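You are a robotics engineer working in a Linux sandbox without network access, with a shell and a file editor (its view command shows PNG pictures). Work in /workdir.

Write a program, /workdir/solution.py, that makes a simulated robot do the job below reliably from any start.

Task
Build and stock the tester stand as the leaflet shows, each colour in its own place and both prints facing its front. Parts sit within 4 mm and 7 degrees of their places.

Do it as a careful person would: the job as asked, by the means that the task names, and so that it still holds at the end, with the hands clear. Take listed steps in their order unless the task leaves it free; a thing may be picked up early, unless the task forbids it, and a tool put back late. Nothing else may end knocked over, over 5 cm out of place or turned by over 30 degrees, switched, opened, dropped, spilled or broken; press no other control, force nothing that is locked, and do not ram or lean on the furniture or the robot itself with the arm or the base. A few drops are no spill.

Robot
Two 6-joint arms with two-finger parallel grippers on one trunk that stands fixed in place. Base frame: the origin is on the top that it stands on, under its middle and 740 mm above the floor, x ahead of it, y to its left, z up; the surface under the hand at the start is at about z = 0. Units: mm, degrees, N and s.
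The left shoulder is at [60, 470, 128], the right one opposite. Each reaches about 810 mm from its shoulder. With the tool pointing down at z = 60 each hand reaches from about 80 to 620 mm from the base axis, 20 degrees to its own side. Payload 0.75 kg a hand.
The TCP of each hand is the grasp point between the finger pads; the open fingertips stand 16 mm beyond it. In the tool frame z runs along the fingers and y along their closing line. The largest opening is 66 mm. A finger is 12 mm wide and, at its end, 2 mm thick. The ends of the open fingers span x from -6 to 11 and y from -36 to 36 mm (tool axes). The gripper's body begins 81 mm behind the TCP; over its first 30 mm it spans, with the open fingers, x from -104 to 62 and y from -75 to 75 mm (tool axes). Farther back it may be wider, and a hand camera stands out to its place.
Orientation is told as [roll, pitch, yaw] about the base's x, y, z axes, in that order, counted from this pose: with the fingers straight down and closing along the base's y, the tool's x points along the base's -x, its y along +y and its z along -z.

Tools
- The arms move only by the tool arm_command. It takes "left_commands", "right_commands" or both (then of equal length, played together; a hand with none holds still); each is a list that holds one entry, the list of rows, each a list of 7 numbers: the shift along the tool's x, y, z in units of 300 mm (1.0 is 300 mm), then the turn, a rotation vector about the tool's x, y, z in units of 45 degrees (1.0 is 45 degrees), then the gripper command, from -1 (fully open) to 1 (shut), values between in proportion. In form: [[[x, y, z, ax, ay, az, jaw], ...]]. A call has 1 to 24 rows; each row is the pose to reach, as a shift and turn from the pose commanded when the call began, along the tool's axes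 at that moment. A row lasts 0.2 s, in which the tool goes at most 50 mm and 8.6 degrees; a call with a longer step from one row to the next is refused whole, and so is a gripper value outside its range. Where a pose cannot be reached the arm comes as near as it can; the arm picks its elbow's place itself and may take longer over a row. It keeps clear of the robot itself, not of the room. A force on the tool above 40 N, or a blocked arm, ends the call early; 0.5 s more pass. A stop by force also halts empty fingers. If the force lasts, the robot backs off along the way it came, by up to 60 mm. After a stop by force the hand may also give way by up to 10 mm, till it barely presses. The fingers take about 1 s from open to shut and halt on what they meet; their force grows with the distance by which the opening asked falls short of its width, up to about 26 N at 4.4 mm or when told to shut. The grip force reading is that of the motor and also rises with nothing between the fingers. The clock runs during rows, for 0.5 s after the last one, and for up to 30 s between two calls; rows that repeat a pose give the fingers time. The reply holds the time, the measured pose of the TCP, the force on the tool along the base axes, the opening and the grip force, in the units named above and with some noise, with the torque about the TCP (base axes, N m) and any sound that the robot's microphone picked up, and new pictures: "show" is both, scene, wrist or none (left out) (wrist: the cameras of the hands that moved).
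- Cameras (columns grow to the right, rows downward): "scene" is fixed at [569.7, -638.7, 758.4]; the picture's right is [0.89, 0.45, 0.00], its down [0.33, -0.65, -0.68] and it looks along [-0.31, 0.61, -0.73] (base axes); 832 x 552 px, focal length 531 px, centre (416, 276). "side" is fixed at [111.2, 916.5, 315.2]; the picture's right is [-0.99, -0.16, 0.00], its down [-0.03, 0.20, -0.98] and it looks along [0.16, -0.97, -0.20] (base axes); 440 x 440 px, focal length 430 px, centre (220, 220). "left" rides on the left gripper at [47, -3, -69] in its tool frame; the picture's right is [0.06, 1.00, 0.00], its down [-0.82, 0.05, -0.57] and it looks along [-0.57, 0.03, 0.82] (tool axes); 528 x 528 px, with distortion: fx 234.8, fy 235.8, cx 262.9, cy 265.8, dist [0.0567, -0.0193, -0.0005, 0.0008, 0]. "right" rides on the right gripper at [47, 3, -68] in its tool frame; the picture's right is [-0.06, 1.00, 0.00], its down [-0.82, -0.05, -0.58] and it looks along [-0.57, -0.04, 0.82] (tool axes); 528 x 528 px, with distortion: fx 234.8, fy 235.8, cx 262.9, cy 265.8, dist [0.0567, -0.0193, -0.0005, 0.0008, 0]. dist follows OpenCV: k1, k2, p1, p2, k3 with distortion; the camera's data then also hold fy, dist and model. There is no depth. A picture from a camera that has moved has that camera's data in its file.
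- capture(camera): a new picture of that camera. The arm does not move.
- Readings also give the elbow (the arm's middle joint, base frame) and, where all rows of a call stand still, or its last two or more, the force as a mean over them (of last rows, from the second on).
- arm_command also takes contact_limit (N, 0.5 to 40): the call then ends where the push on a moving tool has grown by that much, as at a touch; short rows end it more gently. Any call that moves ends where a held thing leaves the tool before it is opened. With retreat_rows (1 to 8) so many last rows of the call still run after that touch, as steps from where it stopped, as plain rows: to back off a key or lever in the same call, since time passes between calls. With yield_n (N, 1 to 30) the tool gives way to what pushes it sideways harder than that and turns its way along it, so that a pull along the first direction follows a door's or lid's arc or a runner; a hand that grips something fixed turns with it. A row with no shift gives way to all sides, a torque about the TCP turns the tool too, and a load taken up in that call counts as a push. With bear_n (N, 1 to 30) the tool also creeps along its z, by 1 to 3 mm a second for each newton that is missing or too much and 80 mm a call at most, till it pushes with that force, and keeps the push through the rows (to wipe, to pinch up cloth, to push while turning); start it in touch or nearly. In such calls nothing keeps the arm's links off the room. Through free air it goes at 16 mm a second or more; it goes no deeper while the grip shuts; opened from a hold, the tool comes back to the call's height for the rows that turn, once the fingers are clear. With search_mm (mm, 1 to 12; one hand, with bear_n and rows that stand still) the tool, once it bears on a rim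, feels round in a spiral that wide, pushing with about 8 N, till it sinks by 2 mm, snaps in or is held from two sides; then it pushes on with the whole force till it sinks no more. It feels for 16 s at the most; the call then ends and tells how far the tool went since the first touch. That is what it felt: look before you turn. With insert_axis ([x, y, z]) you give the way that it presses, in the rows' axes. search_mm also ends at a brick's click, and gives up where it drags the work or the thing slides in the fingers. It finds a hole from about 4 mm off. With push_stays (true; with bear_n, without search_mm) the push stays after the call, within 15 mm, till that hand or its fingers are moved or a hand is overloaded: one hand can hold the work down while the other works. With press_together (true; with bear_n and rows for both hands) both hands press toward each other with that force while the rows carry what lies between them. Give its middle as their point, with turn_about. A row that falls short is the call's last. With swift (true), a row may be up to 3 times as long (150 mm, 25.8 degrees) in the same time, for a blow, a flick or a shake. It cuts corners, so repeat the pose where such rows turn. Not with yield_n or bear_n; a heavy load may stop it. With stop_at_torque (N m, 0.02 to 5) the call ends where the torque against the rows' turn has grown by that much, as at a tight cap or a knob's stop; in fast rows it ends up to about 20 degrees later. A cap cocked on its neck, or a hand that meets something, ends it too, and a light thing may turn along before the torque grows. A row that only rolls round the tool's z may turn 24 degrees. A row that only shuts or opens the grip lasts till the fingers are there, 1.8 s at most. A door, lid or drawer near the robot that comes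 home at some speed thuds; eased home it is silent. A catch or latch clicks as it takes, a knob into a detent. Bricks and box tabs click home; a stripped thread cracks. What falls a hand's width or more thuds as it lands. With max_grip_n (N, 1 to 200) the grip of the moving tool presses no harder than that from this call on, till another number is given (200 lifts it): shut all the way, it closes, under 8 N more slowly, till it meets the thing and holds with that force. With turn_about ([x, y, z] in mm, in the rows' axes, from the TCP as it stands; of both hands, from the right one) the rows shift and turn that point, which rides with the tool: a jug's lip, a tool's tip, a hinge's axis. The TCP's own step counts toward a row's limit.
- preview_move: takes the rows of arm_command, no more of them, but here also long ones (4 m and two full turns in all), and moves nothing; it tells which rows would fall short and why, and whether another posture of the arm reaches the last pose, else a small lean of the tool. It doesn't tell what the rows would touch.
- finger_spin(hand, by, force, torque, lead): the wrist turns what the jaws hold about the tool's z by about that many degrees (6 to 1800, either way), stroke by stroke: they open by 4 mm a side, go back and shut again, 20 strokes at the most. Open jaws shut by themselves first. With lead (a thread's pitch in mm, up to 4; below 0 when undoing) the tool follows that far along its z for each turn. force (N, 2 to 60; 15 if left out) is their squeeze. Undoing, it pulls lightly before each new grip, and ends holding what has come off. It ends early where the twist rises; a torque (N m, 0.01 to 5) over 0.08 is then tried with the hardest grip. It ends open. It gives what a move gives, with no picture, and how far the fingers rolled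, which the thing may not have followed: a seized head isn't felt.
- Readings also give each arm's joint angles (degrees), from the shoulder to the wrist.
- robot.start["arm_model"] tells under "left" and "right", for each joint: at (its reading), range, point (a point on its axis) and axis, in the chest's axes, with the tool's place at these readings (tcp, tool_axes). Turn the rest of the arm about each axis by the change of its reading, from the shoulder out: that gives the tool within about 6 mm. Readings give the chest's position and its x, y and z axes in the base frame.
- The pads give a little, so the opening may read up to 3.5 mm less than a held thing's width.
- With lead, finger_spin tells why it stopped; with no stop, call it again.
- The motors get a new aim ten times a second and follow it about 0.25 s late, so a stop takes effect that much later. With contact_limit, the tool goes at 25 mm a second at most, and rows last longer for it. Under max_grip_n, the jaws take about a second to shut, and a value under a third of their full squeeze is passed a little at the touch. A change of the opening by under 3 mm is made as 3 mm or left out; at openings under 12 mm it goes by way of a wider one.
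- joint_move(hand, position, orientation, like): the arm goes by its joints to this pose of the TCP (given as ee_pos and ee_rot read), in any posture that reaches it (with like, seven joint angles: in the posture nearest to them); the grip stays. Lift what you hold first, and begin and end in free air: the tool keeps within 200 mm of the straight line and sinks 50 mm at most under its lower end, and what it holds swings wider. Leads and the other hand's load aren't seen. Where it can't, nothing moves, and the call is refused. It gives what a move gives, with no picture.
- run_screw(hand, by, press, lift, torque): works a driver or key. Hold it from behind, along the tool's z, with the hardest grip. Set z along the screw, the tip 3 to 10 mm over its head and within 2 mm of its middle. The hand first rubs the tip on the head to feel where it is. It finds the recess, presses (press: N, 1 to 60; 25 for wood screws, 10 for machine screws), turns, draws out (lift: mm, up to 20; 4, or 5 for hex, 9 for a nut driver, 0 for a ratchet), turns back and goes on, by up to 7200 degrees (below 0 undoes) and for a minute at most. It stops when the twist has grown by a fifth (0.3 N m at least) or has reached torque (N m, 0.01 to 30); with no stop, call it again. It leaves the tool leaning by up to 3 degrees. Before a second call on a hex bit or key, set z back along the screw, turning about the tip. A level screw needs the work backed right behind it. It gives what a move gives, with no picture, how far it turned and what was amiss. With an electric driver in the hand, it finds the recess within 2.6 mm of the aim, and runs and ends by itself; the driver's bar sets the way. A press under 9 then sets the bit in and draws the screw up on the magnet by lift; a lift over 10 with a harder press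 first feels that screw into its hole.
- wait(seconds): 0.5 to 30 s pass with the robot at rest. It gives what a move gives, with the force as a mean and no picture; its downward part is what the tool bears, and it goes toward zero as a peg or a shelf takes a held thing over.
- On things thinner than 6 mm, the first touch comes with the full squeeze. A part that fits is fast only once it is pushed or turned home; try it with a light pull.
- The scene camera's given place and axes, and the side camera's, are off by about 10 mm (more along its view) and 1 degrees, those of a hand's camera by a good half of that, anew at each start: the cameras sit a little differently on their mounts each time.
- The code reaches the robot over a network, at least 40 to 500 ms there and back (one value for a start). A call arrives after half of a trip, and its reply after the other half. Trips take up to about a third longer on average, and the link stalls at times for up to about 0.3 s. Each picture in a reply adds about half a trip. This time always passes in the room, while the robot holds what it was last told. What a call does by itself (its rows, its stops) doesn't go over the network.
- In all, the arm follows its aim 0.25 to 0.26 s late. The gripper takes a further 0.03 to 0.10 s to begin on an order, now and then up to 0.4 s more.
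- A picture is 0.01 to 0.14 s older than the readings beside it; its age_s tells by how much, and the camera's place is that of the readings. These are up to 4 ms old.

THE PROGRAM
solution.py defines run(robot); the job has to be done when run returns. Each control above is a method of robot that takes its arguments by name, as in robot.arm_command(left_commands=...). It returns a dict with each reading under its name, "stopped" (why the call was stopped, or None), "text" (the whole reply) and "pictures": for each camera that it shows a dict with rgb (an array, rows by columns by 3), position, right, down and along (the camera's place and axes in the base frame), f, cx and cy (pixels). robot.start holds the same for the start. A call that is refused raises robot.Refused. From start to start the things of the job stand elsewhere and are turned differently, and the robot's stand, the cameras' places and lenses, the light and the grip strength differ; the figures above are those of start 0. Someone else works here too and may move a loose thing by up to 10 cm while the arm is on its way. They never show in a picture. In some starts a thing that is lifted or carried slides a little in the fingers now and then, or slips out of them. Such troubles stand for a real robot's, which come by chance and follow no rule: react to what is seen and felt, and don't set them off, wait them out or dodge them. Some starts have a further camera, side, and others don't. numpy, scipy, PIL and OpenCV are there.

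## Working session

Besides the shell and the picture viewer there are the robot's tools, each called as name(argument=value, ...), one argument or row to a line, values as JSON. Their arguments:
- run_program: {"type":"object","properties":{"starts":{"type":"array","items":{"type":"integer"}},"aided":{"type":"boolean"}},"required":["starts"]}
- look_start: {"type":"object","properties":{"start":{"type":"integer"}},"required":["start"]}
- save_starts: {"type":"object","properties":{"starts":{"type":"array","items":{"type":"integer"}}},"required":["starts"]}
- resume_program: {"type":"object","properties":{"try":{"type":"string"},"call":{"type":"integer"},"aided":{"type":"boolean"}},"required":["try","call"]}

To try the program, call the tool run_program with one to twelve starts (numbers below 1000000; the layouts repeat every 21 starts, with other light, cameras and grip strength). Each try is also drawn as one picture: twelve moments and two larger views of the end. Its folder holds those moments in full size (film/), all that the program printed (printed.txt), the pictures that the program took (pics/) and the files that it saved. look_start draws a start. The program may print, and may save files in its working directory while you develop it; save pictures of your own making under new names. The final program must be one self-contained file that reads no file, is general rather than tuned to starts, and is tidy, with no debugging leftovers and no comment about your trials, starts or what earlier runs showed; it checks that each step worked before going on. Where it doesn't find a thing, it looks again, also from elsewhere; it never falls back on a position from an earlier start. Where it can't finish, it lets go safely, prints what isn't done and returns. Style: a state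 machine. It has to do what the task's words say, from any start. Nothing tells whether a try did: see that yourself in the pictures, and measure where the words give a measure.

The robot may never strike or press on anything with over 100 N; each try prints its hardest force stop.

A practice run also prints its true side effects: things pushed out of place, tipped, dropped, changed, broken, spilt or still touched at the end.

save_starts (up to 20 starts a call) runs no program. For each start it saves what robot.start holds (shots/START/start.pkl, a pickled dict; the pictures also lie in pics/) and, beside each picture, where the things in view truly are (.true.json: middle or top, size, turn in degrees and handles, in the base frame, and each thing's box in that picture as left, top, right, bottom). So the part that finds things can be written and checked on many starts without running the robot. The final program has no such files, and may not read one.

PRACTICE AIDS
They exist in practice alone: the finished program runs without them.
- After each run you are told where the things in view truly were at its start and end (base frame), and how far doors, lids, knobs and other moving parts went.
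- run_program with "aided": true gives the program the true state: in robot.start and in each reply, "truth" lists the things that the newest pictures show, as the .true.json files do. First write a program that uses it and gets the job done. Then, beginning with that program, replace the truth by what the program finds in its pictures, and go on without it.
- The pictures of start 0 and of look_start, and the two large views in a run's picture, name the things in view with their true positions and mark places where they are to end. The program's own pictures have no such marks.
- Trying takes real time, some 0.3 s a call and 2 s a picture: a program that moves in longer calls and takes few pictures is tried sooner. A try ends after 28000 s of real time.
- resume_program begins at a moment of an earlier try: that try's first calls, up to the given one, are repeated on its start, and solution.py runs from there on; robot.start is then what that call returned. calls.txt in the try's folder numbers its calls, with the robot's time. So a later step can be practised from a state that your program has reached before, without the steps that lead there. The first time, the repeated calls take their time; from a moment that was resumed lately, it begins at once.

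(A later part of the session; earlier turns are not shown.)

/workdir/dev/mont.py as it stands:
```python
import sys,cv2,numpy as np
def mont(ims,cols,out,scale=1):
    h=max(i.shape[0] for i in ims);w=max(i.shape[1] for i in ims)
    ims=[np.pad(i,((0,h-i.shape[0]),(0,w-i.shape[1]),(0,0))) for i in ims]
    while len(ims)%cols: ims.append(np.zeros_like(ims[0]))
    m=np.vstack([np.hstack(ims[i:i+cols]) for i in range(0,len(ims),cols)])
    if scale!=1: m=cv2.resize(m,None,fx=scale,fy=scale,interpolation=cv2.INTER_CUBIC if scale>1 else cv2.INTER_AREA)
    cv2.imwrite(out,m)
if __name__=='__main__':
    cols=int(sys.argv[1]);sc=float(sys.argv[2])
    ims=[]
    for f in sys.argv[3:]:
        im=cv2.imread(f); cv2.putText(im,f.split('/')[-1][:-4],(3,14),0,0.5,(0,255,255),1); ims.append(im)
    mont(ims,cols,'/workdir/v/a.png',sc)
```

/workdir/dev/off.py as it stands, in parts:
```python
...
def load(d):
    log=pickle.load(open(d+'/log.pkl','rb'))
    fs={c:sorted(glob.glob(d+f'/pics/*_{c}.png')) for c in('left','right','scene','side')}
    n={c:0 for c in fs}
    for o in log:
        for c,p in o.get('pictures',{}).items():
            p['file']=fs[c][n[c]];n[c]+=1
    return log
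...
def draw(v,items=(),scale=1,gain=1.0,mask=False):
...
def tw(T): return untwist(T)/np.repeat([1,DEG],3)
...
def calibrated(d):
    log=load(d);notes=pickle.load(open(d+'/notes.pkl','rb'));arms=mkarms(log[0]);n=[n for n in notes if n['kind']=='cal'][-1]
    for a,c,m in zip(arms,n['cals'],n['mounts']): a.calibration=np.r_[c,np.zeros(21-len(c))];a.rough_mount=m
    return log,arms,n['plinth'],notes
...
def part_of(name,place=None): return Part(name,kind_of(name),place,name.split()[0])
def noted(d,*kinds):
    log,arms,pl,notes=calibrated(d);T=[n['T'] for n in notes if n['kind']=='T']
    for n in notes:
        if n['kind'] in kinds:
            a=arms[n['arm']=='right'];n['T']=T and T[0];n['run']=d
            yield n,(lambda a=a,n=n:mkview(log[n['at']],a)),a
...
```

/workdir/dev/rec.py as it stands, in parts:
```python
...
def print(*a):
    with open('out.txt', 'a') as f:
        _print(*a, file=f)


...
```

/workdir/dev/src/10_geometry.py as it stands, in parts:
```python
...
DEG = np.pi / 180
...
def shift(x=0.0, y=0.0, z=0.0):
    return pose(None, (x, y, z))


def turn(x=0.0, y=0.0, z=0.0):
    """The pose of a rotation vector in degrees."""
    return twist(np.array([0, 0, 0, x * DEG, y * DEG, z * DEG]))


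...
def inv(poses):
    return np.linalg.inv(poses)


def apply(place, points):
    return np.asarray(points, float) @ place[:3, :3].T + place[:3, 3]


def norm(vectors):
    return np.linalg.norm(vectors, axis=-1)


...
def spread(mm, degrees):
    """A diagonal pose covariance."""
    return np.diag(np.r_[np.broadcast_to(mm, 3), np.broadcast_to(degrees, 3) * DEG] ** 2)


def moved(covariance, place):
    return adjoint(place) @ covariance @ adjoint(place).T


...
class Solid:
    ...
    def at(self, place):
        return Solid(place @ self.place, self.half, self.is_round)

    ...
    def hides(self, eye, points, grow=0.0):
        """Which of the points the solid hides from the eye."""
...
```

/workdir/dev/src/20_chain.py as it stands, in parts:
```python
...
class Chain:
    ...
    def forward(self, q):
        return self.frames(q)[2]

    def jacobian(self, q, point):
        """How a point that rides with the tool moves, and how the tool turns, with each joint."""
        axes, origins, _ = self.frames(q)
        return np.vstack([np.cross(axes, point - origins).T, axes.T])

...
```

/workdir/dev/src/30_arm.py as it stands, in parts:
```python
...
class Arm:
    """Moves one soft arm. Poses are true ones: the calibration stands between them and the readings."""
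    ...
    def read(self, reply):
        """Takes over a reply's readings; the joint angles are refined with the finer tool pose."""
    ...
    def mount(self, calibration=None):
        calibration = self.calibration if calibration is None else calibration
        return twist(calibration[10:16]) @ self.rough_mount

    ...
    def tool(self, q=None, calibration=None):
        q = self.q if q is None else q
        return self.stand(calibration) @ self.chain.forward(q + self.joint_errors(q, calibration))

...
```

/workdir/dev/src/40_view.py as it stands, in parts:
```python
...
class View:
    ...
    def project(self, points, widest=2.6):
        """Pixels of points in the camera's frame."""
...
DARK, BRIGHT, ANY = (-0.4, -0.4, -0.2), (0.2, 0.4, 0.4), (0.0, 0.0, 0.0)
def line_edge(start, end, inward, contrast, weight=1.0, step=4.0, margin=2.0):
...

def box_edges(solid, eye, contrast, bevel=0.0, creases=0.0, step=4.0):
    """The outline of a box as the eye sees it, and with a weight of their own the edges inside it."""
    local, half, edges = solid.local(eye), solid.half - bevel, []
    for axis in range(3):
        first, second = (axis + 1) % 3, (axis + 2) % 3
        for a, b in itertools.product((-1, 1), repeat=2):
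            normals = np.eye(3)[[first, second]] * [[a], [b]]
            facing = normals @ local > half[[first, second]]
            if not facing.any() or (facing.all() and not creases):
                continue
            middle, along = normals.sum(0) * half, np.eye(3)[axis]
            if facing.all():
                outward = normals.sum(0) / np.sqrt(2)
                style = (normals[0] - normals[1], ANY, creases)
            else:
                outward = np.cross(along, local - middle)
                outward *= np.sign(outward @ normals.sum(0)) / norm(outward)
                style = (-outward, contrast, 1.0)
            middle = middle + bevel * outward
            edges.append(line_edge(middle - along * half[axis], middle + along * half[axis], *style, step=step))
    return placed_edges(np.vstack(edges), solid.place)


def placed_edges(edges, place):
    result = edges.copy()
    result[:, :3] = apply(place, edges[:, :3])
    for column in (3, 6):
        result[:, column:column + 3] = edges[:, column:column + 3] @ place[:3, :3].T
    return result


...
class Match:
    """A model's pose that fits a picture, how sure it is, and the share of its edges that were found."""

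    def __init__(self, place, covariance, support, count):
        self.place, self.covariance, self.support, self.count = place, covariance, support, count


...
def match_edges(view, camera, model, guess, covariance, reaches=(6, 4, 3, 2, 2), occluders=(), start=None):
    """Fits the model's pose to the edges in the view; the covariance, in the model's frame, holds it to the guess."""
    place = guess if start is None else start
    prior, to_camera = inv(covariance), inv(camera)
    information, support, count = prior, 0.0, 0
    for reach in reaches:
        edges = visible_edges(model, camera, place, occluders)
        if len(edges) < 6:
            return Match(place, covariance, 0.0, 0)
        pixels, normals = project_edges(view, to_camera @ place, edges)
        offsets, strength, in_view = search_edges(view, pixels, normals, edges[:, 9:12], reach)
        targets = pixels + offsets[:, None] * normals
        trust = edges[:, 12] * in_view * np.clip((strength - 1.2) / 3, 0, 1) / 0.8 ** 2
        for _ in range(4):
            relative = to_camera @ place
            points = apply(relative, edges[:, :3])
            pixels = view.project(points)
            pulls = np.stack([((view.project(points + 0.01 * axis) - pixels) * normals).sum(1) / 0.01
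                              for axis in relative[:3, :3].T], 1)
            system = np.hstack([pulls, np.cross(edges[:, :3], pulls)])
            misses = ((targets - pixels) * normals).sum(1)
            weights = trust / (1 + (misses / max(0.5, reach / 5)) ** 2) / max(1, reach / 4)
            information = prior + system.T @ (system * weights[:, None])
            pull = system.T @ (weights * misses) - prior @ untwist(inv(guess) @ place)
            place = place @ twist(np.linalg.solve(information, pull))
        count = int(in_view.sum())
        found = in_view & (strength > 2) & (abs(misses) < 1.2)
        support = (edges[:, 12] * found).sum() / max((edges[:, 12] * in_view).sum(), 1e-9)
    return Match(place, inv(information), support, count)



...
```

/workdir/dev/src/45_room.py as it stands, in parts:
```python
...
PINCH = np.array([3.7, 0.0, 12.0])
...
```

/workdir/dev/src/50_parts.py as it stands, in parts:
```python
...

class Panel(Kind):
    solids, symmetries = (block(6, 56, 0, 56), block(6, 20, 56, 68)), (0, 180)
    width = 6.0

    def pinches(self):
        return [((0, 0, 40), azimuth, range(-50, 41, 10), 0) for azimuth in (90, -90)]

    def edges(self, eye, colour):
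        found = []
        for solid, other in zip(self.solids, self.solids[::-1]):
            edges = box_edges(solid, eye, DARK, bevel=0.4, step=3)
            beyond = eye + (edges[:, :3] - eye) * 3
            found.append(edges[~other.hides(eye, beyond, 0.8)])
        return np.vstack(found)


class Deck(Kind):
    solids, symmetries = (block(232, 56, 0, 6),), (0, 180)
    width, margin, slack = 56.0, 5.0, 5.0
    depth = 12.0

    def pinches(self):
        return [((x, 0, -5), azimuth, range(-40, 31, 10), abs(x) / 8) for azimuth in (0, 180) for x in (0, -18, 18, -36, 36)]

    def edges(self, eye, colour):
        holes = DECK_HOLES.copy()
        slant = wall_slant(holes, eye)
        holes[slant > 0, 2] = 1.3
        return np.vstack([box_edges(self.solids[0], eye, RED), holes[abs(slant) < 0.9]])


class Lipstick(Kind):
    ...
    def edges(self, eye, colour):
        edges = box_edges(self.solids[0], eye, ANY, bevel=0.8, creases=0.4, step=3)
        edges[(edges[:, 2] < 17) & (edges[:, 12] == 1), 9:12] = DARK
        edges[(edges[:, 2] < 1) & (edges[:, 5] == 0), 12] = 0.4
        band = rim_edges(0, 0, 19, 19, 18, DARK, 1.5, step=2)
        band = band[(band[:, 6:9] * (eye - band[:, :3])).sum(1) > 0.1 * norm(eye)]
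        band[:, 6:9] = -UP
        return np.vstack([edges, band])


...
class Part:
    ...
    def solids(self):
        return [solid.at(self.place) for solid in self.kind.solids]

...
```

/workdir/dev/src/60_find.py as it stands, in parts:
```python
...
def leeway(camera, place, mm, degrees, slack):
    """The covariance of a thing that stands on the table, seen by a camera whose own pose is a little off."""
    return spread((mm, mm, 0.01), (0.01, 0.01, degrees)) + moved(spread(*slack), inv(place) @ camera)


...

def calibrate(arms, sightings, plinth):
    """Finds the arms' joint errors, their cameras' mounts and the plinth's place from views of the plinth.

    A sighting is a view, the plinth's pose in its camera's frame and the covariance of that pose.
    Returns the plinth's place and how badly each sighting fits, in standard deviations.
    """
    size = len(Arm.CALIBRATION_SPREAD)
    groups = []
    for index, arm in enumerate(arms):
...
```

View /workdir/v/a.png

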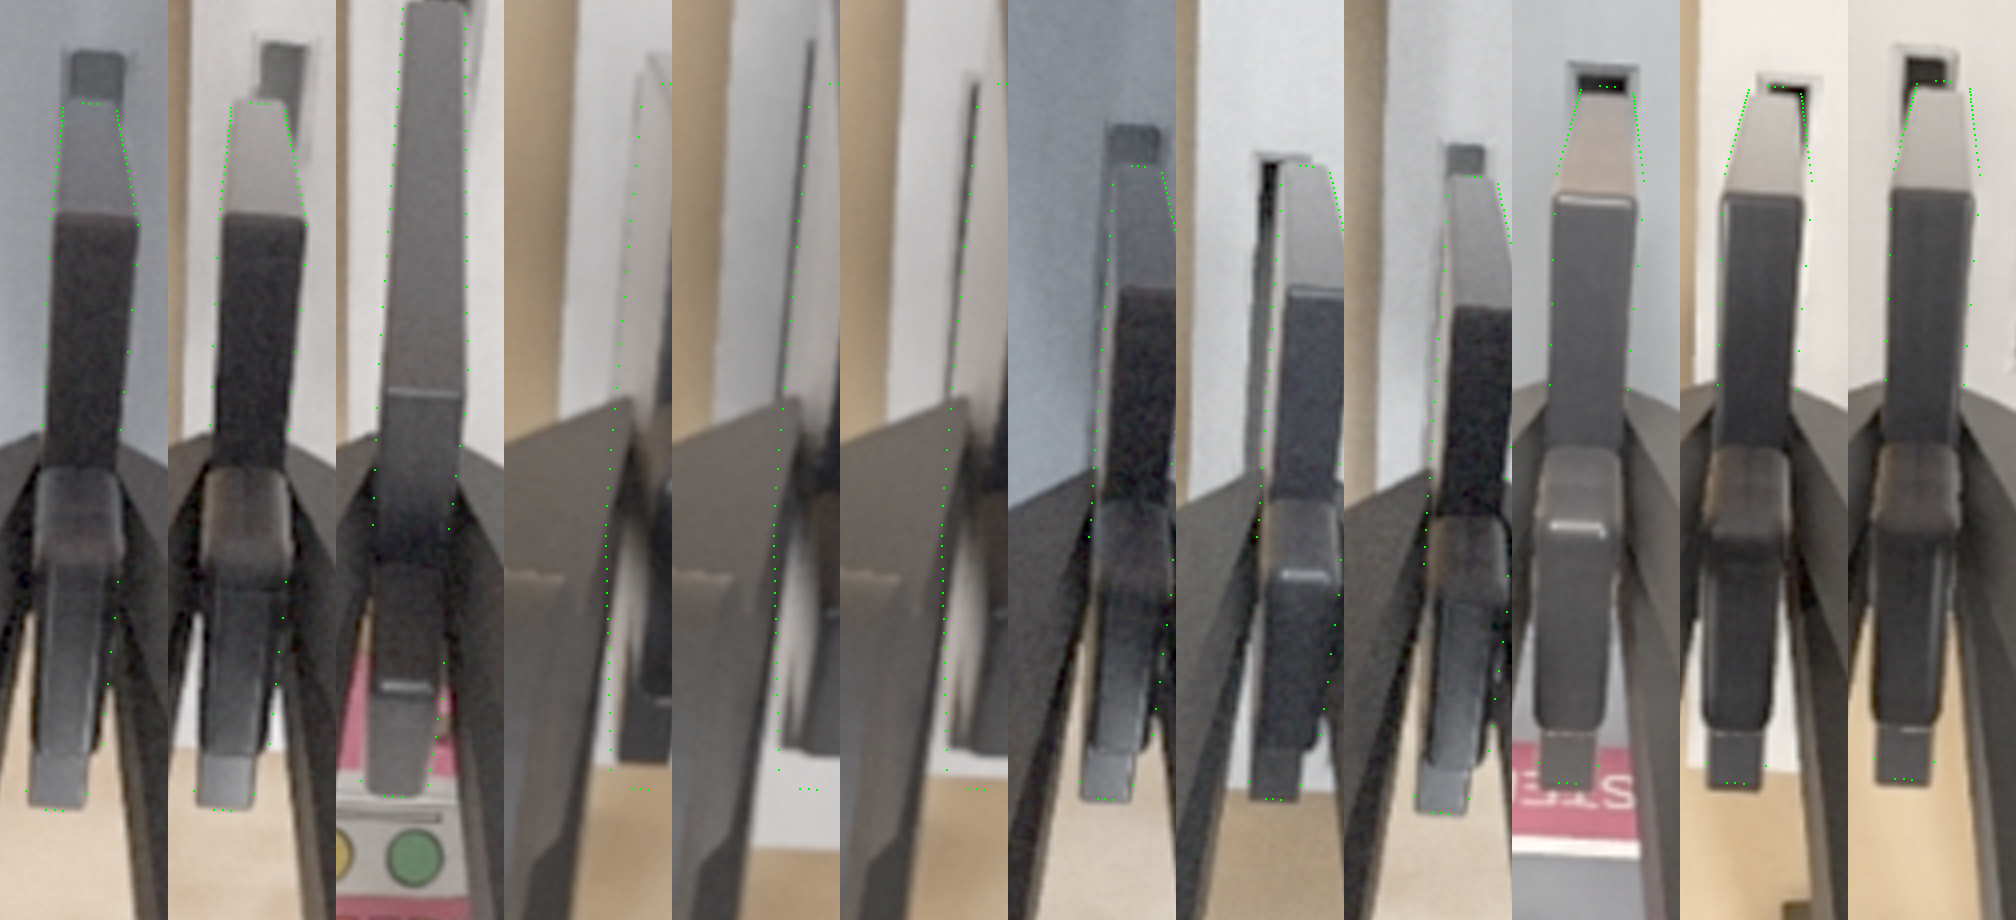

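```bash
cd /workdir && cat > /tmp/a.py <<'E'
exec(open('/workdir/dev/off.py').read())
for s in (4,12,17,1):
  log,arms,pl,notes=calibrated('runs/017_start%d'%s)
  for arm in('left','right'):
    N=[n for n in notes if n['kind']=='lead' and n['arm']==arm]
    q=np.array([n['q'] for n in N]);lead=np.array([n['aim']-n['q'] for n in N])/DEG;tr=np.array([n['q']-n['before'] for n in N])/DEG;load=np.array([n['load'] for n in N]);b=np.array([n['bias'] for n in N])/DEG
    out=[]
    for j in range(6):
        ok=abs(tr[:,j])>.15;sg=np.sign(tr[ok,j]);l=load[ok,j];y=lead[ok,j]
        A=np.c_[np.ones(ok.sum()),sg] if j in(0,5) else np.c_[np.ones(ok.sum()),sg,l-l.mean(),sg*(abs(l)-abs(l).mean())]
        w=np.ones(len(y))
        for _ in range(5):
            c=np.linalg.lstsq(A*w[:,None],y*w,rcond=None)[0];r=y-A@c;w=1/np.sqrt(1+(r/.3)**2)
        cur=y-b[ok,j]-sg*Arm.FRICTION[j]/DEG
        out.append(' '.join('%.2f'%x for x in c)+' (%.2f|%.2f)'%(r.std(),np.sqrt((cur**2).mean())))
    print(s,arm[0],len(N),' ; '.join(out))
print(load.mean(0),load.std(0))
E
python3 /tmp/a.py
```

```text
4 l 67 0.02 0.05 (0.19|0.26) ; -0.83 0.65 -0.94 0.30 (0.24|0.43) ; -0.54 0.36 -2.04 3.04 (0.44|0.63) ; -0.04 0.06 -6.34 1.23 (0.15|0.31) ; -0.02 0.08 -10.91 -4.80 (0.28|0.33) ; -0.02 0.09 (0.22|0.29)
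4 r 158 -0.01 0.13 (0.25|0.29) ; -0.98 0.63 -1.13 0.46 (0.36|0.64) ; -0.38 0.31 -2.96 1.45 (0.59|0.68) ; -0.01 0.05 -0.45 3.89 (0.14|0.22) ; -0.07 0.12 2.00 -1.98 (0.34|0.45) ; 0.07 0.05 (0.23|0.34)Traceback (most recent call last):
  File "/tmp/a.py", line 3, in <module>
    log,arms,pl,notes=calibrated('runs/017_start%d'%s)
                      ~~~~~~~~~~^^^^^^^^^^^^^^^^^^^^^^
  File "<string>", line 52, in calibrated
TypeError: 'numpy.ndarray' object is not callable
```

```bash
cd /workdir && cat > /tmp/a.py <<'E'
exec(open('/workdir/dev/off.py').read())
log,arms,pl,notes=calibrated('runs/017_start4')
N=[n for n in notes if n['kind']=='lead' and n['arm']=='right']
F=np.array([.12,.63,.3,.05,.1,.05])
for n in N[:64]:
    tr=(n['q']-n['before'])/DEG;lead=(n['aim']-n['q'])/DEG
    print(n['at'],log[n['at']]['tag'] and log[n['at']]['tag'][:8],'H' if n['held'] else ' ',' '.join('%6.2f%s'%(l,'+' if t>.12 else '-' if t<-.12 else ' ') for l,t in zip(lead,tr)),(n['q']/DEG).round().astype(int), '%.1f'%abs(tr).max())
E
python3 /tmp/a.py
```

```text
3 cal    -0.10-  -0.65-  -0.54+  -0.09-   0.18-   0.02- [ 10 -26 115   0  91  10] 36.3
24 cal    -0.01+   0.18+  -1.82-   0.23+   0.35-   0.25+ [57  8 80 11 77 56] 47.3
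27 cal     0.62+  -0.96-  -0.07+  -0.67+  -0.26-   0.90- [  73  -18  131   18   29 -162] 218.2
29 cal    -0.07+  -0.25+  -0.55-  -0.22-  -0.29+  -0.07+ [  96  -12  127  -33   42 -153] 50.4
31 cal    -0.21-  -1.08-  -0.11+   0.06+  -0.23-  -0.02+ [ 94 -14 128 -29  37 -90] 62.8
33 cal     0.24+  -0.39+  -0.58-   0.41+   0.03+   0.10+ [ 51  40  49  41 105 -71] 13.5
35 cal    -0.05+  -1.60-  -0.86+  -0.01-   0.34-   0.09+ [ 78  33  56   5  91 -22] 49.3
37 cal     0.01-  -1.70-  -0.22+   0.23+  -0.01-   0.65+ [46 17 89 45 78 42] 63.3
39 cal    -0.01+  -1.21-  -0.15+  -0.24-   0.00-   0.16+ [ 57 -12 126  43  41  81] 39.0
41 cal    -0.09+  -2.09+   2.34-  -0.11-  -1.47+   0.12+ [ 80  51  25   0 120 158] 101.0
43 cal    -0.09-  -1.30-   0.13+   0.27+   0.11-  -0.25- [  7 -28 117   6  90   8] 150.6
107 pre lips     0.06+  -0.59+  -0.19-   0.17+  -0.51-   0.27+ [ 37  14 101   7  66 124] 116.7
109 pre lips    -0.23   -0.53+   0.47+   0.00   -0.44-   0.13+ [ 37  16 103   7  61 125] 5.1
110 pre lips    -0.36   -0.82    0.22    0.02    0.13   -0.31  [ 37  16 103   7  61 125] 0.1
112 pre lips    -0.17   -0.31+   0.14+  -0.07   -0.10-   0.02- [ 37  19 105   7  56 124] 4.6
118 over lip H   0.08   -0.30   -1.40+  -0.09    0.40-   0.10- [78 29 72  7 81 -4] 1.1
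120 over lip H  -0.11   -1.11   -0.34    0.33   -0.18-   0.02+ [78 29 71  7 79 -4] 1.7
121 over lip H  -0.07   -0.50+  -0.81+   0.13+   0.05-   0.03- [78 29 73  7 77 -4] 1.9
122 over lip H  -0.04   -0.68   -0.86-  -0.09   -0.08+  -0.02+ [78 29 72  7 78 -4] 0.9
123 over lip H   0.09   -0.79   -0.01    0.12-  -0.18-  -0.17- [78 29 72  7 77 -4] 0.8
124 over lip H  -0.01   -0.81   -0.24+   0.04+   0.36   -0.01  [78 29 73  7 77 -4] 0.6
126 hover li H   0.01   -0.80   -1.13   -0.36    0.39+   0.27  [78 29 73  7 77 -4] 0.2
127 hover li H   0.10   -0.78   -0.65-  -0.19-  -0.33+   0.40  [78 29 72  7 78 -4] 0.9
128 hover li H   0.00   -0.80   -0.07+   0.19   -0.14-   0.33+ [78 29 73  7 77 -4] 1.0
129 hover li H  -0.00   -0.84   -0.00    0.06+   0.03+  -0.03  [78 29 73  7 77 -4] 0.6
137 pre beig    -0.24-  -1.37-   0.01+  -0.01-  -0.52-   0.05+ [ 7 16 87  6 77 39] 71.3
139 pre beig    -0.17   -0.25+  -0.03+  -0.06+  -0.30-   0.36+ [ 7 19 90  6 72 39] 5.2
141 pre beig    -0.12   -0.24+  -0.07+  -0.12   -0.24-   0.18  [ 7 20 92  6 68 39] 4.2
146 over bei H  -0.04+  -0.36+   0.28+   0.12   -0.48-   0.11  [78 11 86  7 82 -4] 5.3
148 over bei H  -0.11-  -1.67-   0.07+  -0.04   -0.31-   0.23+ [77 11 89  7 78 -4] 3.7
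149 over bei H   0.08+  -0.05+  -0.39+  -0.05    0.21-  -0.06  [78 11 91  7 76 -4] 1.9
151 hover be H   0.04   -0.41   -1.30-  -0.16    0.41+  -0.08  [78 11 91  7 77 -4] 1.1
152 hover be H   0.03   -0.42   -1.41-  -0.02    0.15+   0.05- [78 11 90  6 78 -4] 0.5
153 hover be H   0.02   -0.43   -0.85-   0.05   -0.07-   0.09+ [78 11 90  7 77 -4] 0.5
154 hover be H   0.03   -0.43   -0.17   -0.20    0.10+  -0.06- [78 11 90  7 78 -4] 0.5
155 hover be H   0.02   -0.45   -0.29+  -0.23   -0.10-   0.30  [78 11 90  7 77 -4] 0.4
167 pre pink    -0.24-  -1.19-  -0.02+   0.04   -0.09-  -0.15+ [ 67 -11 120   7  70  67] 70.9
169 pre pink    -0.29-   0.21+  -0.25+   0.08   -0.19-  -0.13- [ 67  -8 124   7  64  66] 5.8
170 pre pink    -0.13   -0.11   -0.33    0.17   -0.31-   0.40  [ 66  -8 124   6  64  66] 0.2
172 pre pink    -0.06    0.15+  -0.25+   0.05+  -0.18-   0.41+ [ 66  -5 127   7  58  66] 5.4
177 over pin H  -0.13+  -1.21-  -0.14+   0.05-  -0.20-  -0.20+ [78 18 78  6 85 -3] 6.9
179 over pin H  -0.27-  -1.62   -0.06+   0.24   -0.27-  -0.27- [78 17 80  6 81 -4] 3.5
180 over pin H   0.11   -1.56    0.05+   0.11   -0.53-   0.08  [78 17 82  6 80 -4] 1.2
182 hover pi H  -0.01   -1.06   -0.19    0.31   -0.15-  -0.14- [78 17 82  7 79 -4] 0.5
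183 hover pi H  -0.01   -1.06   -0.21   -0.12+   0.18+   0.34  [78 17 82  7 80 -4] 0.5
184 hover pi H  -0.01   -1.05   -0.21   -0.26-  -0.02    0.06+ [78 17 82  7 80 -4] 0.5
185 hover pi H  -0.00   -1.04   -0.22   -0.20   -0.49   -0.16- [78 17 82  7 80 -4] 0.3
186 hover pi H  -0.01   -1.06   -0.42+  -0.13    0.15-  -0.12  [78 17 82  7 79 -4] 0.9
187 hover pi H  -0.02   -1.03   -1.08    0.02    0.15+  -0.01  [78 17 82  7 80 -4] 0.9
188 hover pi H  -0.00   -1.03   -0.92-   0.08-  -0.18-  -0.23+ [78 17 82  6 80 -3] 0.5
189 hover pi H  -0.02   -1.00   -0.18    0.00+  -0.26+  -0.19- [78 17 81  7 80 -4] 0.6
205 done pin    -0.09-  -0.98-   0.71+  -0.04-  -0.28+   0.02+ [  7 -26 114   6  92   8] 70.6
235 pre red      0.50+  -0.26+   0.32+   0.11+  -0.56-   0.37+ [ 59 -16 127   7  70  70] 62.2
237 pre red      0.10   -0.36+   0.11+   0.07   -0.14-   0.25+ [ 59 -14 131   7  63  70] 6.5
238 pre red      0.04   -0.87-  -0.61    0.06   -0.12+   0.30  [ 59 -15 131   7  64  70] 1.1
239 pre red      0.20-  -0.18+  -0.86   -0.04    0.01-   0.38  [ 59 -14 131   7  63  70] 1.3
240 pre red      0.61   -1.52-  -0.46-  -0.03   -0.11+   0.34  [ 59 -14 130   7  64  70] 0.9
242 pre red      0.16+  -0.15+   0.08+  -0.07   -0.33-   0.33- [ 59 -11 133   7  58  70] 6.4
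243 pre red      0.25-  -0.43   -0.07   -0.11    0.10+   0.73  [ 58 -11 133   7  58  70] 0.5
248 over red H   0.14+  -1.58-  -0.32+  -0.05+  -0.38-   0.01+ [78 32 55  7 94 -3] 7.7
250 over red H  -0.05-  -2.09-   0.10+  -0.01   -0.53-  -0.09- [78 31 58  7 90 -4] 3.5
251 over red H   0.12   -2.30-   0.25+   0.11   -0.55-   0.04  [78 31 59  7 88 -4] 1.6
252 over red H   0.12   -1.86   -0.79    0.25    0.43   -0.13  [78 31 59  7 88 -4] 0.1
253 over red H   0.10   -1.82   -0.28-  -0.01+  -0.11+  -0.03- [78 31 59  7 89 -4] 1.0
```

```bash
cd /workdir && cat > /tmp/a.py <<'E'
exec(open('/workdir/dev/off.py').read())
for s in (4,17):
  log,arms,pl,notes=calibrated('runs/017_start%d'%s)
  N=[n for n in notes if n['kind']=='lead' and n['arm']=='right'];a=arms[1]
  tau=[];lead=[];ld=[];tr=[]
  for n in N:
    o=log[n['at']];f=o.get('right_mean force',o['right_contact_force']);t=o['right_ft_torque']
    J=a.chain.jacobian(n['q'],a.chain.forward(n['q'])[:3,3]);tau.append(J[:3].T@f/1000+J[3:].T@t);lead.append((n['aim']-n['q'])/DEG);ld.append(n['load']);tr.append((n['q']-n['before'])/DEG)
  tau,lead,ld,tr=map(np.array,(tau,lead,ld,tr))
  for j in range(6):
    A=np.c_[np.ones(len(N)),tau[:,j],ld[:,j]];c=np.linalg.lstsq(A,lead[:,j],rcond=None)[0]
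    print(s,j,c,'res %.2f'%(lead[:,j]-A@c).std(),'lead sd %.2f'%lead[:,j].std(),'tau+ %.2f %.2f'%(tau[tr[:,j]>.15,j].mean(),tau[tr[:,j]>.15,j].std()),'tau- %.2f %.2f'%(tau[tr[:,j]<-.15,j].mean(),tau[tr[:,j]<-.15,j].std()))
  if s==4:
    for k in range(14,36): print(N[k]['at'],lead[k,1:5],tau[k,1:5],tr[k,1:5])
E
python3 /tmp/a.py
```

```text
4 0 [ 0.03 -0.01  0.  ] res 0.21 lead sd 0.21 tau+ 0.00 0.30 tau- -0.05 0.24
4 1 [ 0.18 -0.09 -1.39] res 0.59 lead sd 0.76 tau+ -0.32 0.62 tau- -0.06 0.33
4 2 [ 1.62 -0.18 -3.56] res 0.55 lead sd 0.62 tau+ -1.20 0.99 tau- 1.17 1.07
4 3 [-0.03 -0.54 -2.39] res 0.15 lead sd 0.16 tau+ -0.01 0.11 tau- 0.04 0.08
4 4 [-0.15  0.01  4.13] res 0.36 lead sd 0.36 tau+ 0.23 0.92 tau- -0.59 1.00
4 5 [ 0.11 -2.23  0.  ] res 0.24 lead sd 0.25 tau+ -0.00 0.03 tau- -0.00 0.02
112 [-0.31  0.14 -0.07 -0.1 ] [-0.89 -0.77  0.06 -0.04] [ 2.39  1.9   0.1  -4.61]
118 [-0.3  -1.4  -0.09  0.4 ] [ 1.03  2.41 -0.08  1.42] [-0.08  1.13  0.03 -0.15]
120 [-1.11 -0.34  0.33 -0.18] [-0.08 -0.83 -0.04 -0.58] [ 0.03 -0.1   0.05 -1.73]
121 [-0.5  -0.81  0.13  0.05] [ 0.31  0.97 -0.05  0.56] [ 0.45  1.91  0.31 -1.89]
122 [-0.68 -0.86 -0.09 -0.08] [0.98 2.26 0.14 1.28] [-0.06 -0.92 -0.06  0.89]
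123 [-0.79 -0.01  0.12 -0.18] [-0.25 -0.57 -0.04 -0.25] [ 0.05 -0.02 -0.32 -0.8 ]
124 [-0.81 -0.24  0.04  0.36] [-0.26 -1.04  0.08 -0.8 ] [0.03 0.61 0.58 0.1 ]
126 [-0.8  -1.13 -0.36  0.39] [1.1  1.53 0.09 0.65] [-0.01  0.03 -0.01  0.15]
127 [-0.78 -0.65 -0.19 -0.33] [ 1.34  2.42 -0.15  1.25] [-0.01 -0.89 -0.5   0.6 ]
128 [-0.8  -0.07  0.19 -0.14] [-0.64 -1.36 -0.1  -0.72] [ 0.02  0.29  0.09 -1.02]
129 [-0.84 -0.    0.06  0.03] [-0.19 -0.36 -0.1  -0.28] [0.04 0.11 0.33 0.58]
137 [-1.37  0.01 -0.01 -0.52] [-0.09 -1.95  0.03 -1.45] [-12.59  17.9   -0.7   -5.54]
139 [-0.25 -0.03 -0.06 -0.3 ] [-0.73 -0.52  0.03  0.03] [ 2.5   3.    0.24 -5.16]
141 [-0.24 -0.07 -0.12 -0.24] [-0.81 -0.81  0.08 -0.1 ] [ 1.69  2.47 -0.08 -4.24]
146 [-0.36  0.28  0.12 -0.48] [-0.55 -0.6   0.12 -0.07] [ 0.77  4.52 -0.1  -5.3 ]
148 [-1.67  0.07 -0.04 -0.31] [ 0.06 -1.84 -0.03 -1.32] [-0.35  2.96  0.02 -3.69]
149 [-0.05 -0.39 -0.05  0.21] [-0.68 -0.71 -0.   -0.09] [ 0.14  1.47  0.01 -1.86]
151 [-0.41 -1.3  -0.16  0.41] [ 0.48  1.53 -0.15  0.76] [ 0.01 -0.37 -0.03  1.1 ]
152 [-0.42 -1.41 -0.02  0.15] [ 0.77  1.6  -0.17  0.83] [ 0.01 -0.51 -0.08  0.2 ]
153 [-0.43 -0.85  0.05 -0.07] [ 0.75  1.22 -0.17  0.59] [ 0.01 -0.4   0.11 -0.48]
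154 [-0.43 -0.17 -0.2   0.1 ] [-0.59 -0.67  0.13 -0.27] [-0.   -0.02 -0.    0.47]
155 [-0.45 -0.29 -0.23 -0.1 ] [-0.64 -0.77  0.12 -0.16] [ 0.02  0.45 -0.   -0.41]
17 0 [-0.04 -0.05  0.  ] res 0.16 lead sd 0.16 tau+ -0.02 0.31 tau- 0.05 0.35
17 1 [ 0.29  0.07 -1.28] res 0.71 lead sd 0.81 tau+ -0.05 0.65 tau- -0.01 0.43
17 2 [ 0.18 -0.2  -1.04] res 0.41 lead sd 0.50 tau+ -1.21 0.96 tau- 1.05 1.10
17 3 [-0.   -0.63 -5.37] res 0.19 lead sd 0.23 tau+ -0.03 0.10 tau- 0.03 0.07
17 4 [-0.1   0.06 -1.69] res 0.31 lead sd 0.32 tau+ 0.60 0.82 tau- -0.81 1.06
17 5 [ 0.01 -1.07  0.  ] res 0.26 lead sd 0.26 tau+ 0.00 0.03 tau- -0.00 0.02
```

```bash
cd /workdir && cat > /tmp/a.py <<'E'
exec(open('/workdir/dev/off.py').read())
for s in (4,12,17,1):
  log,arms,pl,notes=calibrated('runs/017_start%d'%s)
  for arm in('left','right'):
    N=[n for n in notes if n['kind']=='lead' and n['arm']==arm and len(log[n['at']]['args'][arm+'_commands'][0])>4]
    q=np.array([n['q'] for n in N]);lead=np.array([n['aim']-n['q'] for n in N])/DEG;tr=np.array([n['q']-n['before'] for n in N])/DEG;ld=np.array([n['load'] for n in N])
    out=[]
    for j in range(6):
        ok=(abs(tr[:,j])>(1.5 if j in(1,2) else .5));sg=np.sign(tr[ok,j]);l=ld[ok,j];y=lead[ok,j]
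        A=np.c_[np.ones(ok.sum()),sg] if j not in(1,2) else np.c_[l,sg,sg*(abs(l)-abs(l).mean())]
        w=np.ones(len(y))
        for _ in range(9):
            c=np.linalg.lstsq(A*w[:,None],y*w,rcond=None)[0];r=y-A@c;w=1/(1+(r/.3)**2)
        out.append(' '.join('%5.2f'%x for x in c)+' (%.2f|%.2f)'%(1.48*np.median(abs(r)),r.std()))
    print('%2d'%s,arm[0],'%3d'%len(N),' ; '.join(out))
print(ld.mean(0),ld.std(0))
E
python3 /tmp/a.py
```

```text
 4 l  38  0.09  0.05 (0.09|0.22) ; -0.86  0.50  0.12 (0.17|0.22) ; -1.15  0.30  0.58 (0.21|0.50) ; -0.03  0.18 (0.29|0.25) ; -0.15  0.06 (0.36|0.32) ;  0.02  0.06 (0.29|0.25)
 4 r  65 -0.07  0.07 (0.13|0.27) ; -1.28  0.62  0.81 (0.24|0.42) ; -0.63  0.27 -0.92 (0.30|0.74) ;  0.04  0.12 (0.11|0.23) ; -0.24 -0.03 (0.31|0.39) ;  0.06  0.00 (0.21|0.27)
12 l  22 -0.05 -0.02 (0.17|0.27) ; -1.12  0.55  0.82 (0.17|0.20) ; -0.74  0.44  0.23 (0.21|0.37) ;  0.17  0.31 (0.10|0.28) ;  0.14  0.17 (0.22|0.25) ;  0.06  0.04 (0.19|0.20)
12 r  18 -0.03 -0.04 (0.26|0.24) ; -0.83  0.64  0.00 (0.18|0.16) ; -0.84  0.29 -1.98 (0.30|0.40) ; -0.07  0.20 (0.17|0.23) ;  0.02  0.17 (0.11|0.21) ; -0.04  0.12 (0.15|0.32)
17 l  35 -0.07  0.06 (0.20|0.26) ; -1.01  0.63  0.30 (0.13|0.35) ; -0.58  0.35  0.25 (0.31|0.63) ;  0.13  0.24 (0.10|0.20) ; -0.01  0.20 (0.25|0.31) ;  0.01  0.13 (0.23|0.30)
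17 r  57 -0.05  0.02 (0.17|0.18) ; -0.94  0.60  0.52 (0.28|0.23) ; -1.06  0.47  1.07 (0.40|0.49) ;  0.05  0.28 (0.17|0.17) ; -0.11  0.12 (0.31|0.32) ;  0.03  0.10 (0.18|0.17)
 1 l  44 -0.00  0.07 (0.14|0.17) ; -1.03  0.55  0.48 (0.09|0.12) ; -0.69  0.30  0.39 (0.13|0.22) ; -0.06  0.22 (0.22|0.17) ; -0.00  0.23 (0.20|0.23) ;  0.00  0.12 (0.15|0.20)
 1 r  53 -0.06  0.04 (0.16|0.17) ; -1.02  0.58  0.48 (0.15|0.41) ; -0.87  0.31  0.11 (0.18|0.90) ;  0.00  0.21 (0.29|0.23) ;  0.03  0.18 (0.23|0.49) ; -0.05  0.19 (0.23|0.35)
[0.   0.85 0.51 0.01 0.   0.  ] [0.   0.37 0.05 0.03 0.02 0.  ]
```

```bash
cd /workdir && cat > /tmp/a.py <<'E'
exec(open('/workdir/dev/off.py').read())
ims=[]
for s,names in ((17,('beige','pink','purple')),(4,('orange','brown')),(1,('red','purple'))):
  for nm in names:
    n,mk,a=[x for x in noted('runs/017_start%d'%s,'over') if x[0]['name'].startswith(nm)][0]
    v=mk();p=part_of(n['name']);v.rgb=(255*(v.rgb/255.)**.7).astype('u1')
    c=int(v.project(apply(inv(a.mount()),PINCH))[0])
    ims.append(draw(v,[(p.edges,inv(n['grip']),a.mount())],4)[85*4:295*4,(c-36)*4:(c+36)*4])
cv2.imwrite('v/a.png',np.hstack(ims))
E
python3 /tmp/a.py
```

```text
(no output)
```

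View /workdir/v/a.png

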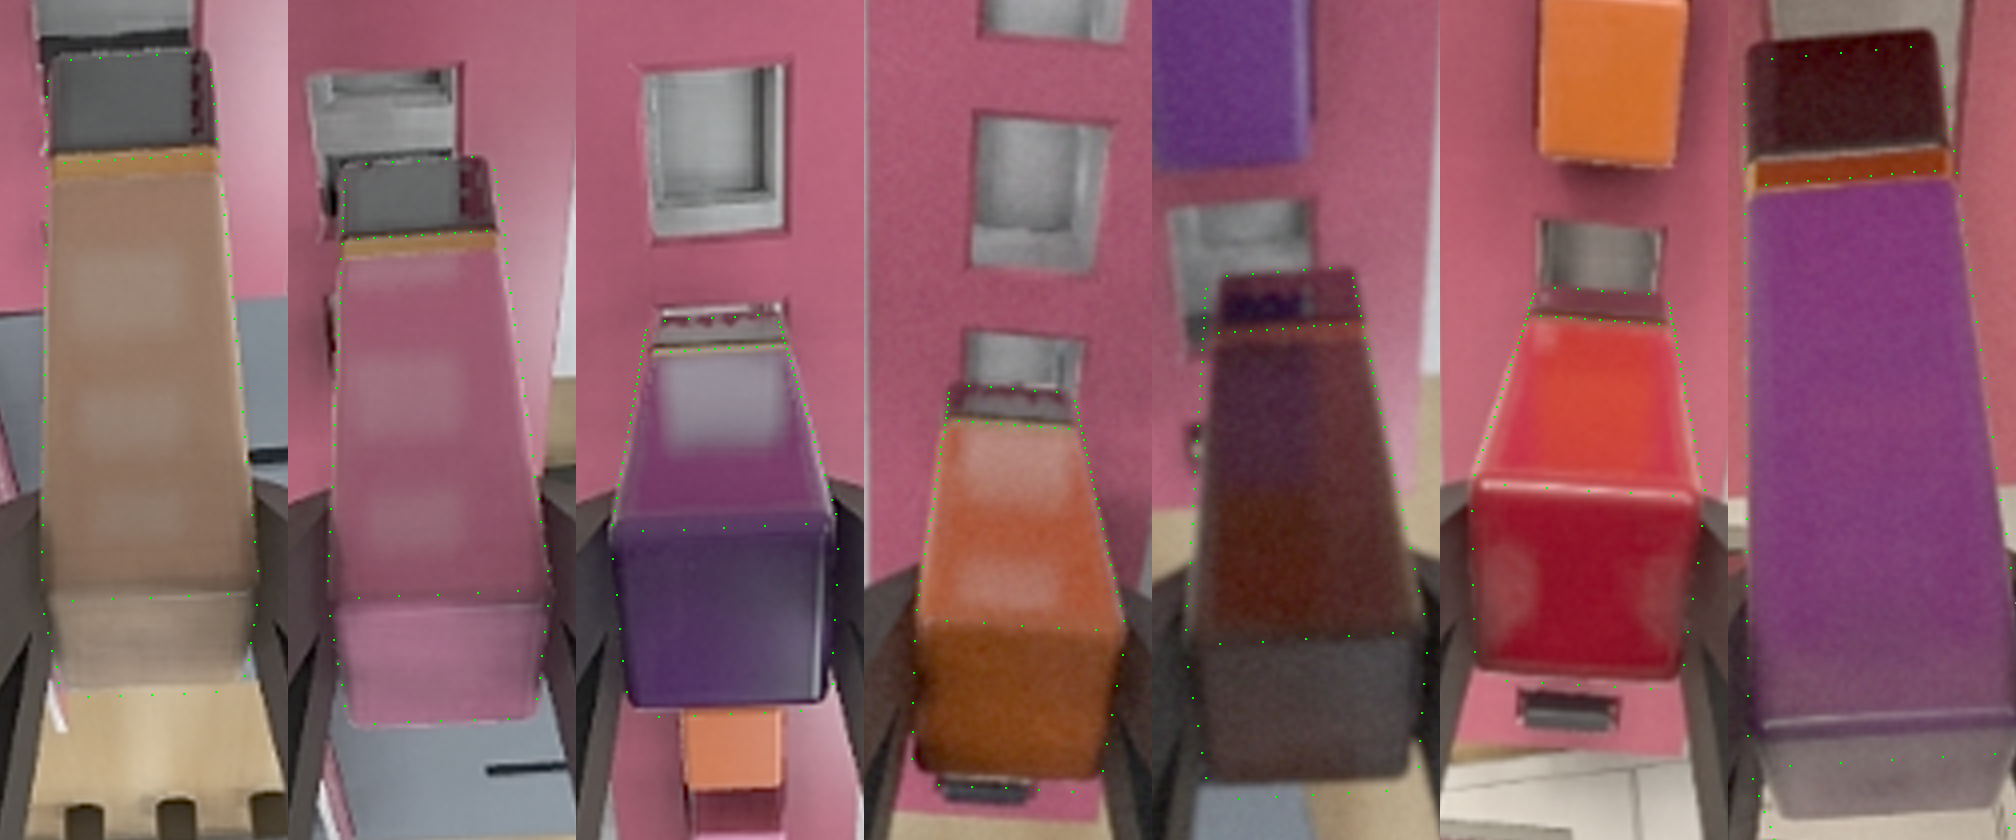

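```bash
cd /workdir && python3 - <<'E'
p='dev/src/40_view.py';s=open(p).read()
a=s.index('def box_edges(');b=s.index('def placed_edges')
s=s[:a]+'''def box_edges(solid, eye, contrast, bevel=0.0, creases=0.0, step=4.0, is_glossy=False):
    """The outline of a box as the eye sees it, and with a weight of their own the edges inside it.

    A glossy face mirrors the room when it is seen aslant, so its outline counts less then.
    """
    local, half, edges = solid.local(eye), solid.half - bevel, []
    for axis in range(3):
        first, second = (axis + 1) % 3, (axis + 2) % 3
        for a, b in itertools.product((-1, 1), repeat=2):
            normals = np.eye(3)[[first, second]] * [[a], [b]]
            middle, along = normals.sum(0) * half, np.eye(3)[axis]
            facing = normals @ (local - middle) / norm(local - middle)
            if facing.max() <= 0 or (facing.min() > 0 and not creases):
                continue
            if facing.min() > 0:
                outward = normals.sum(0) / np.sqrt(2)
                style = (-normals[facing.argmin()], ANY, creases)
            else:
                outward = np.cross(along, local - middle)
                outward *= np.sign(outward @ normals.sum(0)) / norm(outward)
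                style = (-outward, contrast, np.clip(2.5 * facing.max(), 0.3, 1) if is_glossy else 1.0)
            middle = middle + bevel * outward
            edges.append(line_edge(middle - along * half[axis], middle + along * half[axis], *style, step=step))
    return placed_edges(np.vstack(edges), solid.place)


'''+s[b:]
s=s.replace('''    """A model's pose that fits a picture, how sure it is, and the share of its edges that were found."""

    def __init__(self, place, covariance, support, count):
        self.place, self.covariance, self.support, self.count = place, covariance, support, count
''','''    """A model's pose that fits a picture, how sure it is, the share of its edges that were found and how clearly."""

    def __init__(self, place, covariance, support=0.0, count=0, clarity=0.0):
        self.place, self.covariance, self.support, self.count, self.clarity = place, covariance, support, count, clarity
''')
s=s.replace("    information, support, count = prior, 0.0, 0\n","").replace("return Match(place, covariance, 0.0, 0)","return Match(place, covariance)")
s=s.replace('''        count = int(in_view.sum())
        found = in_view & (strength > 2) & (abs(misses) < 1.2)
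        support = (edges[:, 12] * found).sum() / max((edges[:, 12] * in_view).sum(), 1e-9)
    return Match(place, inv(information), support, count)

''','''    shares = edges[:, 12] * in_view / max(edges[:, 12] @ in_view, 1e-9)
    return Match(place, inv(information), shares @ ((strength > 2) & (abs(misses) < 1.2)), int(in_view.sum()),
                 shares @ (strength / (strength + 3) * np.exp(-0.5 * misses ** 2)))
''')
open(p,'w').write(s)
p='dev/src/50_parts.py';s=open(p).read()
a=s.index("        found = []\n        for solid, other");b=s.index("class Deck")
s=s[:a]+'''        body = box_edges(self.solids[0], eye, DARK, bevel=0.4, creases=0.8, step=2.5, is_glossy=True)
        tab = box_edges(self.solids[1], eye, DARK, bevel=TB, creases=0.3, step=2.5, is_glossy=True)
        body = body[~self.solids[1].hides(eye, body[:, :3], 0.8)]
        tab = tab[(tab[:, 2] > 58) & ((tab[:, 2] > 66) | ~self.solids[0].hides(eye, 3 * tab[:, :3] - 2 * eye, 0.8))]
        tab[self.solids[0].hides(eye, 3 * tab[:, :3] - 2 * eye), 9:13] = (*ANY, 0.3)
        edges = np.vstack([body, tab])
        edges[abs(edges[:, 3]) > 0.9, 12] *= 4
        return edges


'''+s[b:]
s=s.replace("edges = box_edges(self.solids[0], eye, ANY, bevel=0.8, creases=0.4, step=3)","edges = box_edges(self.solids[0], eye, ANY, bevel=LB, creases=0.4, step=3)")
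s=s.replace("class Panel(Kind):","TB, LB = 1.0, 1.6\nclass Panel(Kind):")
open(p,'w').write(s)
s=open('dev/src/60_find.py').read()
s=s.replace('''def calibrate(arms''','''def find_in_hand(view, arm, slides, pivots=(0,)):
    """How the held part sits in the hand; it may have slid down by these lengths and pivoted between the pads."""
    part, mount = arm.held, arm.mount()
    best, merit = None, -np.inf
    for slide, pivot in itertools.product(slides, pivots):
        grip = shift(z=slide) @ arm.grip @ shift(*PINCH) @ turn(y=pivot) @ shift(*-PINCH)
        covariance = (moved(spread((0.7, 0.15, 0.7), (0.5, 0.5 if len(pivots) == 1 else 2, 0.4)), grip @ shift(*PINCH))
                      + moved(spread(0.15, 0.1), grip @ mount) + spread((0, 0, 1), 0))
        match = match_edges(view, mount, part.edges, inv(grip), covariance, (4, 3, 2))
        if match.clarity - 0.004 * (abs(slide) + abs(pivot)) > merit:
            best, merit = match, match.clarity - 0.004 * (abs(slide) + abs(pivot))
    return best


def calibrate(arms''')
open('dev/src/60_find.py','w').write(s)
E
cat > dev/t_hand.py <<'E'
exec(open('/workdir/dev/off.py').read())
what=sys.argv[1];piv=(0,) if len(sys.argv)<3 else range(-20,21,4)
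for d in sorted(glob.glob('runs/017_*')):
  last=None
  for n,mk,a in noted(d,'lift','over','hover','seated'):
    if what not in n['name'] or n['kind']=='hover': continue
    v=mk();a.held=part_of(n['name']);a.grip=n['grip']
    m=find_in_hand(v,a,(0,3,6,9,12),piv);e=tw(n['grip']@m.place)
    k=a.held.kind;tool=a.tool(v.q)
    s=''
    if n['kind']=='seated':
        pm=match_edges(v,v.camera,plinth_edges,n['plinth'],leeway(v.camera,n['plinth'],2,.5,(1,.3)),(8,5,3,2,2),[x.at(tool@m.place) for x in k.solids])
        s='seat %s'%tw(inv(pm.place@inv(n['plinth'])@n['goal'])@tool@m.place)[:3].round(1)
    print(d[-7:] if n['kind']=='lift' else '       ',n['name'][:4],n['kind'][:4],e.round(1),'%.2f %.2f'%(m.support,m.clarity),'tru',n['truth'] and n['truth']['tilt'],round(n['off'][2],1),s)
E
python3 dev/t_hand.py panel 1
```

```text
_start1 side lift [-0.2  0.5  0.8 -0.1  0.3  0.1] 0.87 0.68 tru 0 -0.1 
        side over [-0.5 -0.5  1.3 -1.   0.7  0. ] 0.88 0.78 tru 1 -0.1 
        side seat [ 0.1  9.7  2.2 15.7  0.1  0.2] 0.84 0.75 tru 0 0.5 seat [-0.2  9.1  1.7]
_start1 side lift [ 0.6  0.2  0.9 -0.2 -0.6  0.3] 0.78 0.64 tru 0 -0.1 
        side over [ 0.4  1.7 -0.1  0.8 -0.3  0.2] 0.84 0.75 tru 1 0.2 
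        side seat [ 0.   9.9  2.1 15.7  0.1 -0.1] 0.83 0.74 tru 0 0.2 seat [-0.2  9.   0.5]
start12 side lift [-0.1 -6.1 -4.1 -8.3  0.5 -0.5] 0.72 0.60 tru 1 -0.6 
        side over [-0.2  3.  -1.2  1.5  0.2  0. ] 0.71 0.59 tru 1 -1.0 
        side seat [-0.4 13.1  2.6 16.3  0.3 -0.2] 0.93 0.75 tru 15 -3.7 seat [-0.7 10.2 10.3]
        side over [-0.2 13.1  2.6 16.3  0.2 -0.1] 0.93 0.82 tru 16 -4.8 
        side seat [ 0.4 14.2  3.1 20.2 -0.2 -0.4] 0.81 0.65 tru 20 -5.3 seat [0.  9.3 7.9]
start12 side lift [ 0.2 -5.1 -3.  -6.9  0.2 -0.4] 0.78 0.64 tru 0 0.3 
        side over [ 0.2  0.8 -1.4 -0.5 -0.1 -0.1] 0.82 0.65 tru 1 -0.6 
        side seat [-0.3  9.9  1.5 12.1  0.3 -0.2] 0.91 0.71 tru 10 -3.2 seat [-0.6  6.9 11.4]
        side over [-0.2  9.8  1.3 12.1  0.1 -0.2] 0.92 0.76 tru 12 -2.8 
        side seat [-0.4 14.2  3.4 19.7  0.4 -0.4] 0.83 0.70 tru 17 -3.9 seat [-0.6 10.7  8.9]
start17 side lift [ 0.  -0.2  0.1 -0.9  0.1  0. ] 0.92 0.72 tru 0 -0.1 
        side over [ 0.1 -0.5  0.2 -1.2  0.   0. ] 0.87 0.74 tru 1 0.3 
        side seat [-0.1 -0.4  0.2 -1.1  0.2  0.3] 0.70 0.62 tru 0 0.3 seat [-0.9 -1.2  0. ]
start17 side lift [ 0.4 -0.5  0.1  0.5 -0.3 -0. ] 0.96 0.76 tru 0 0.2 
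        side over [ 0.  -0.8 -0.2  0.1  0.  -0.1] 0.87 0.76 tru 0 0.9 
        side seat [-0.6  1.7  0.3  1.6  0.7  0.1] 0.57 0.51 tru 0 0.6 seat [-1.3  0.2 -0.2]
_start4 side lift [ 0.4 -1.   0.5 -1.4 -0.4  0.1] 0.82 0.68 tru 1 0.2 
        side over [-0.6  1.6  1.6  1.3  0.5  0.2] 0.82 0.72 tru 1 1.6 
        side seat [-1.1 -0.1  0.9 -0.8  1.   0.1] 0.83 0.72 tru 0 1.4 seat [-1.2 -0.3  2.7]
_start4 side lift [-0.8  3.9 -5.2  4.6  0.8 -0.1] 0.88 0.65 tru 1 -0.4 
        side over [-0.7  0.7  1.   0.2  0.6  0.1] 0.88 0.75 tru 1 0.2 
        side seat [ 0.1 -1.6 -0.2 -1.5  0.   0.1] 0.80 0.67 tru 0 0.3 seat [ 0.  -1.  -1.8]
```

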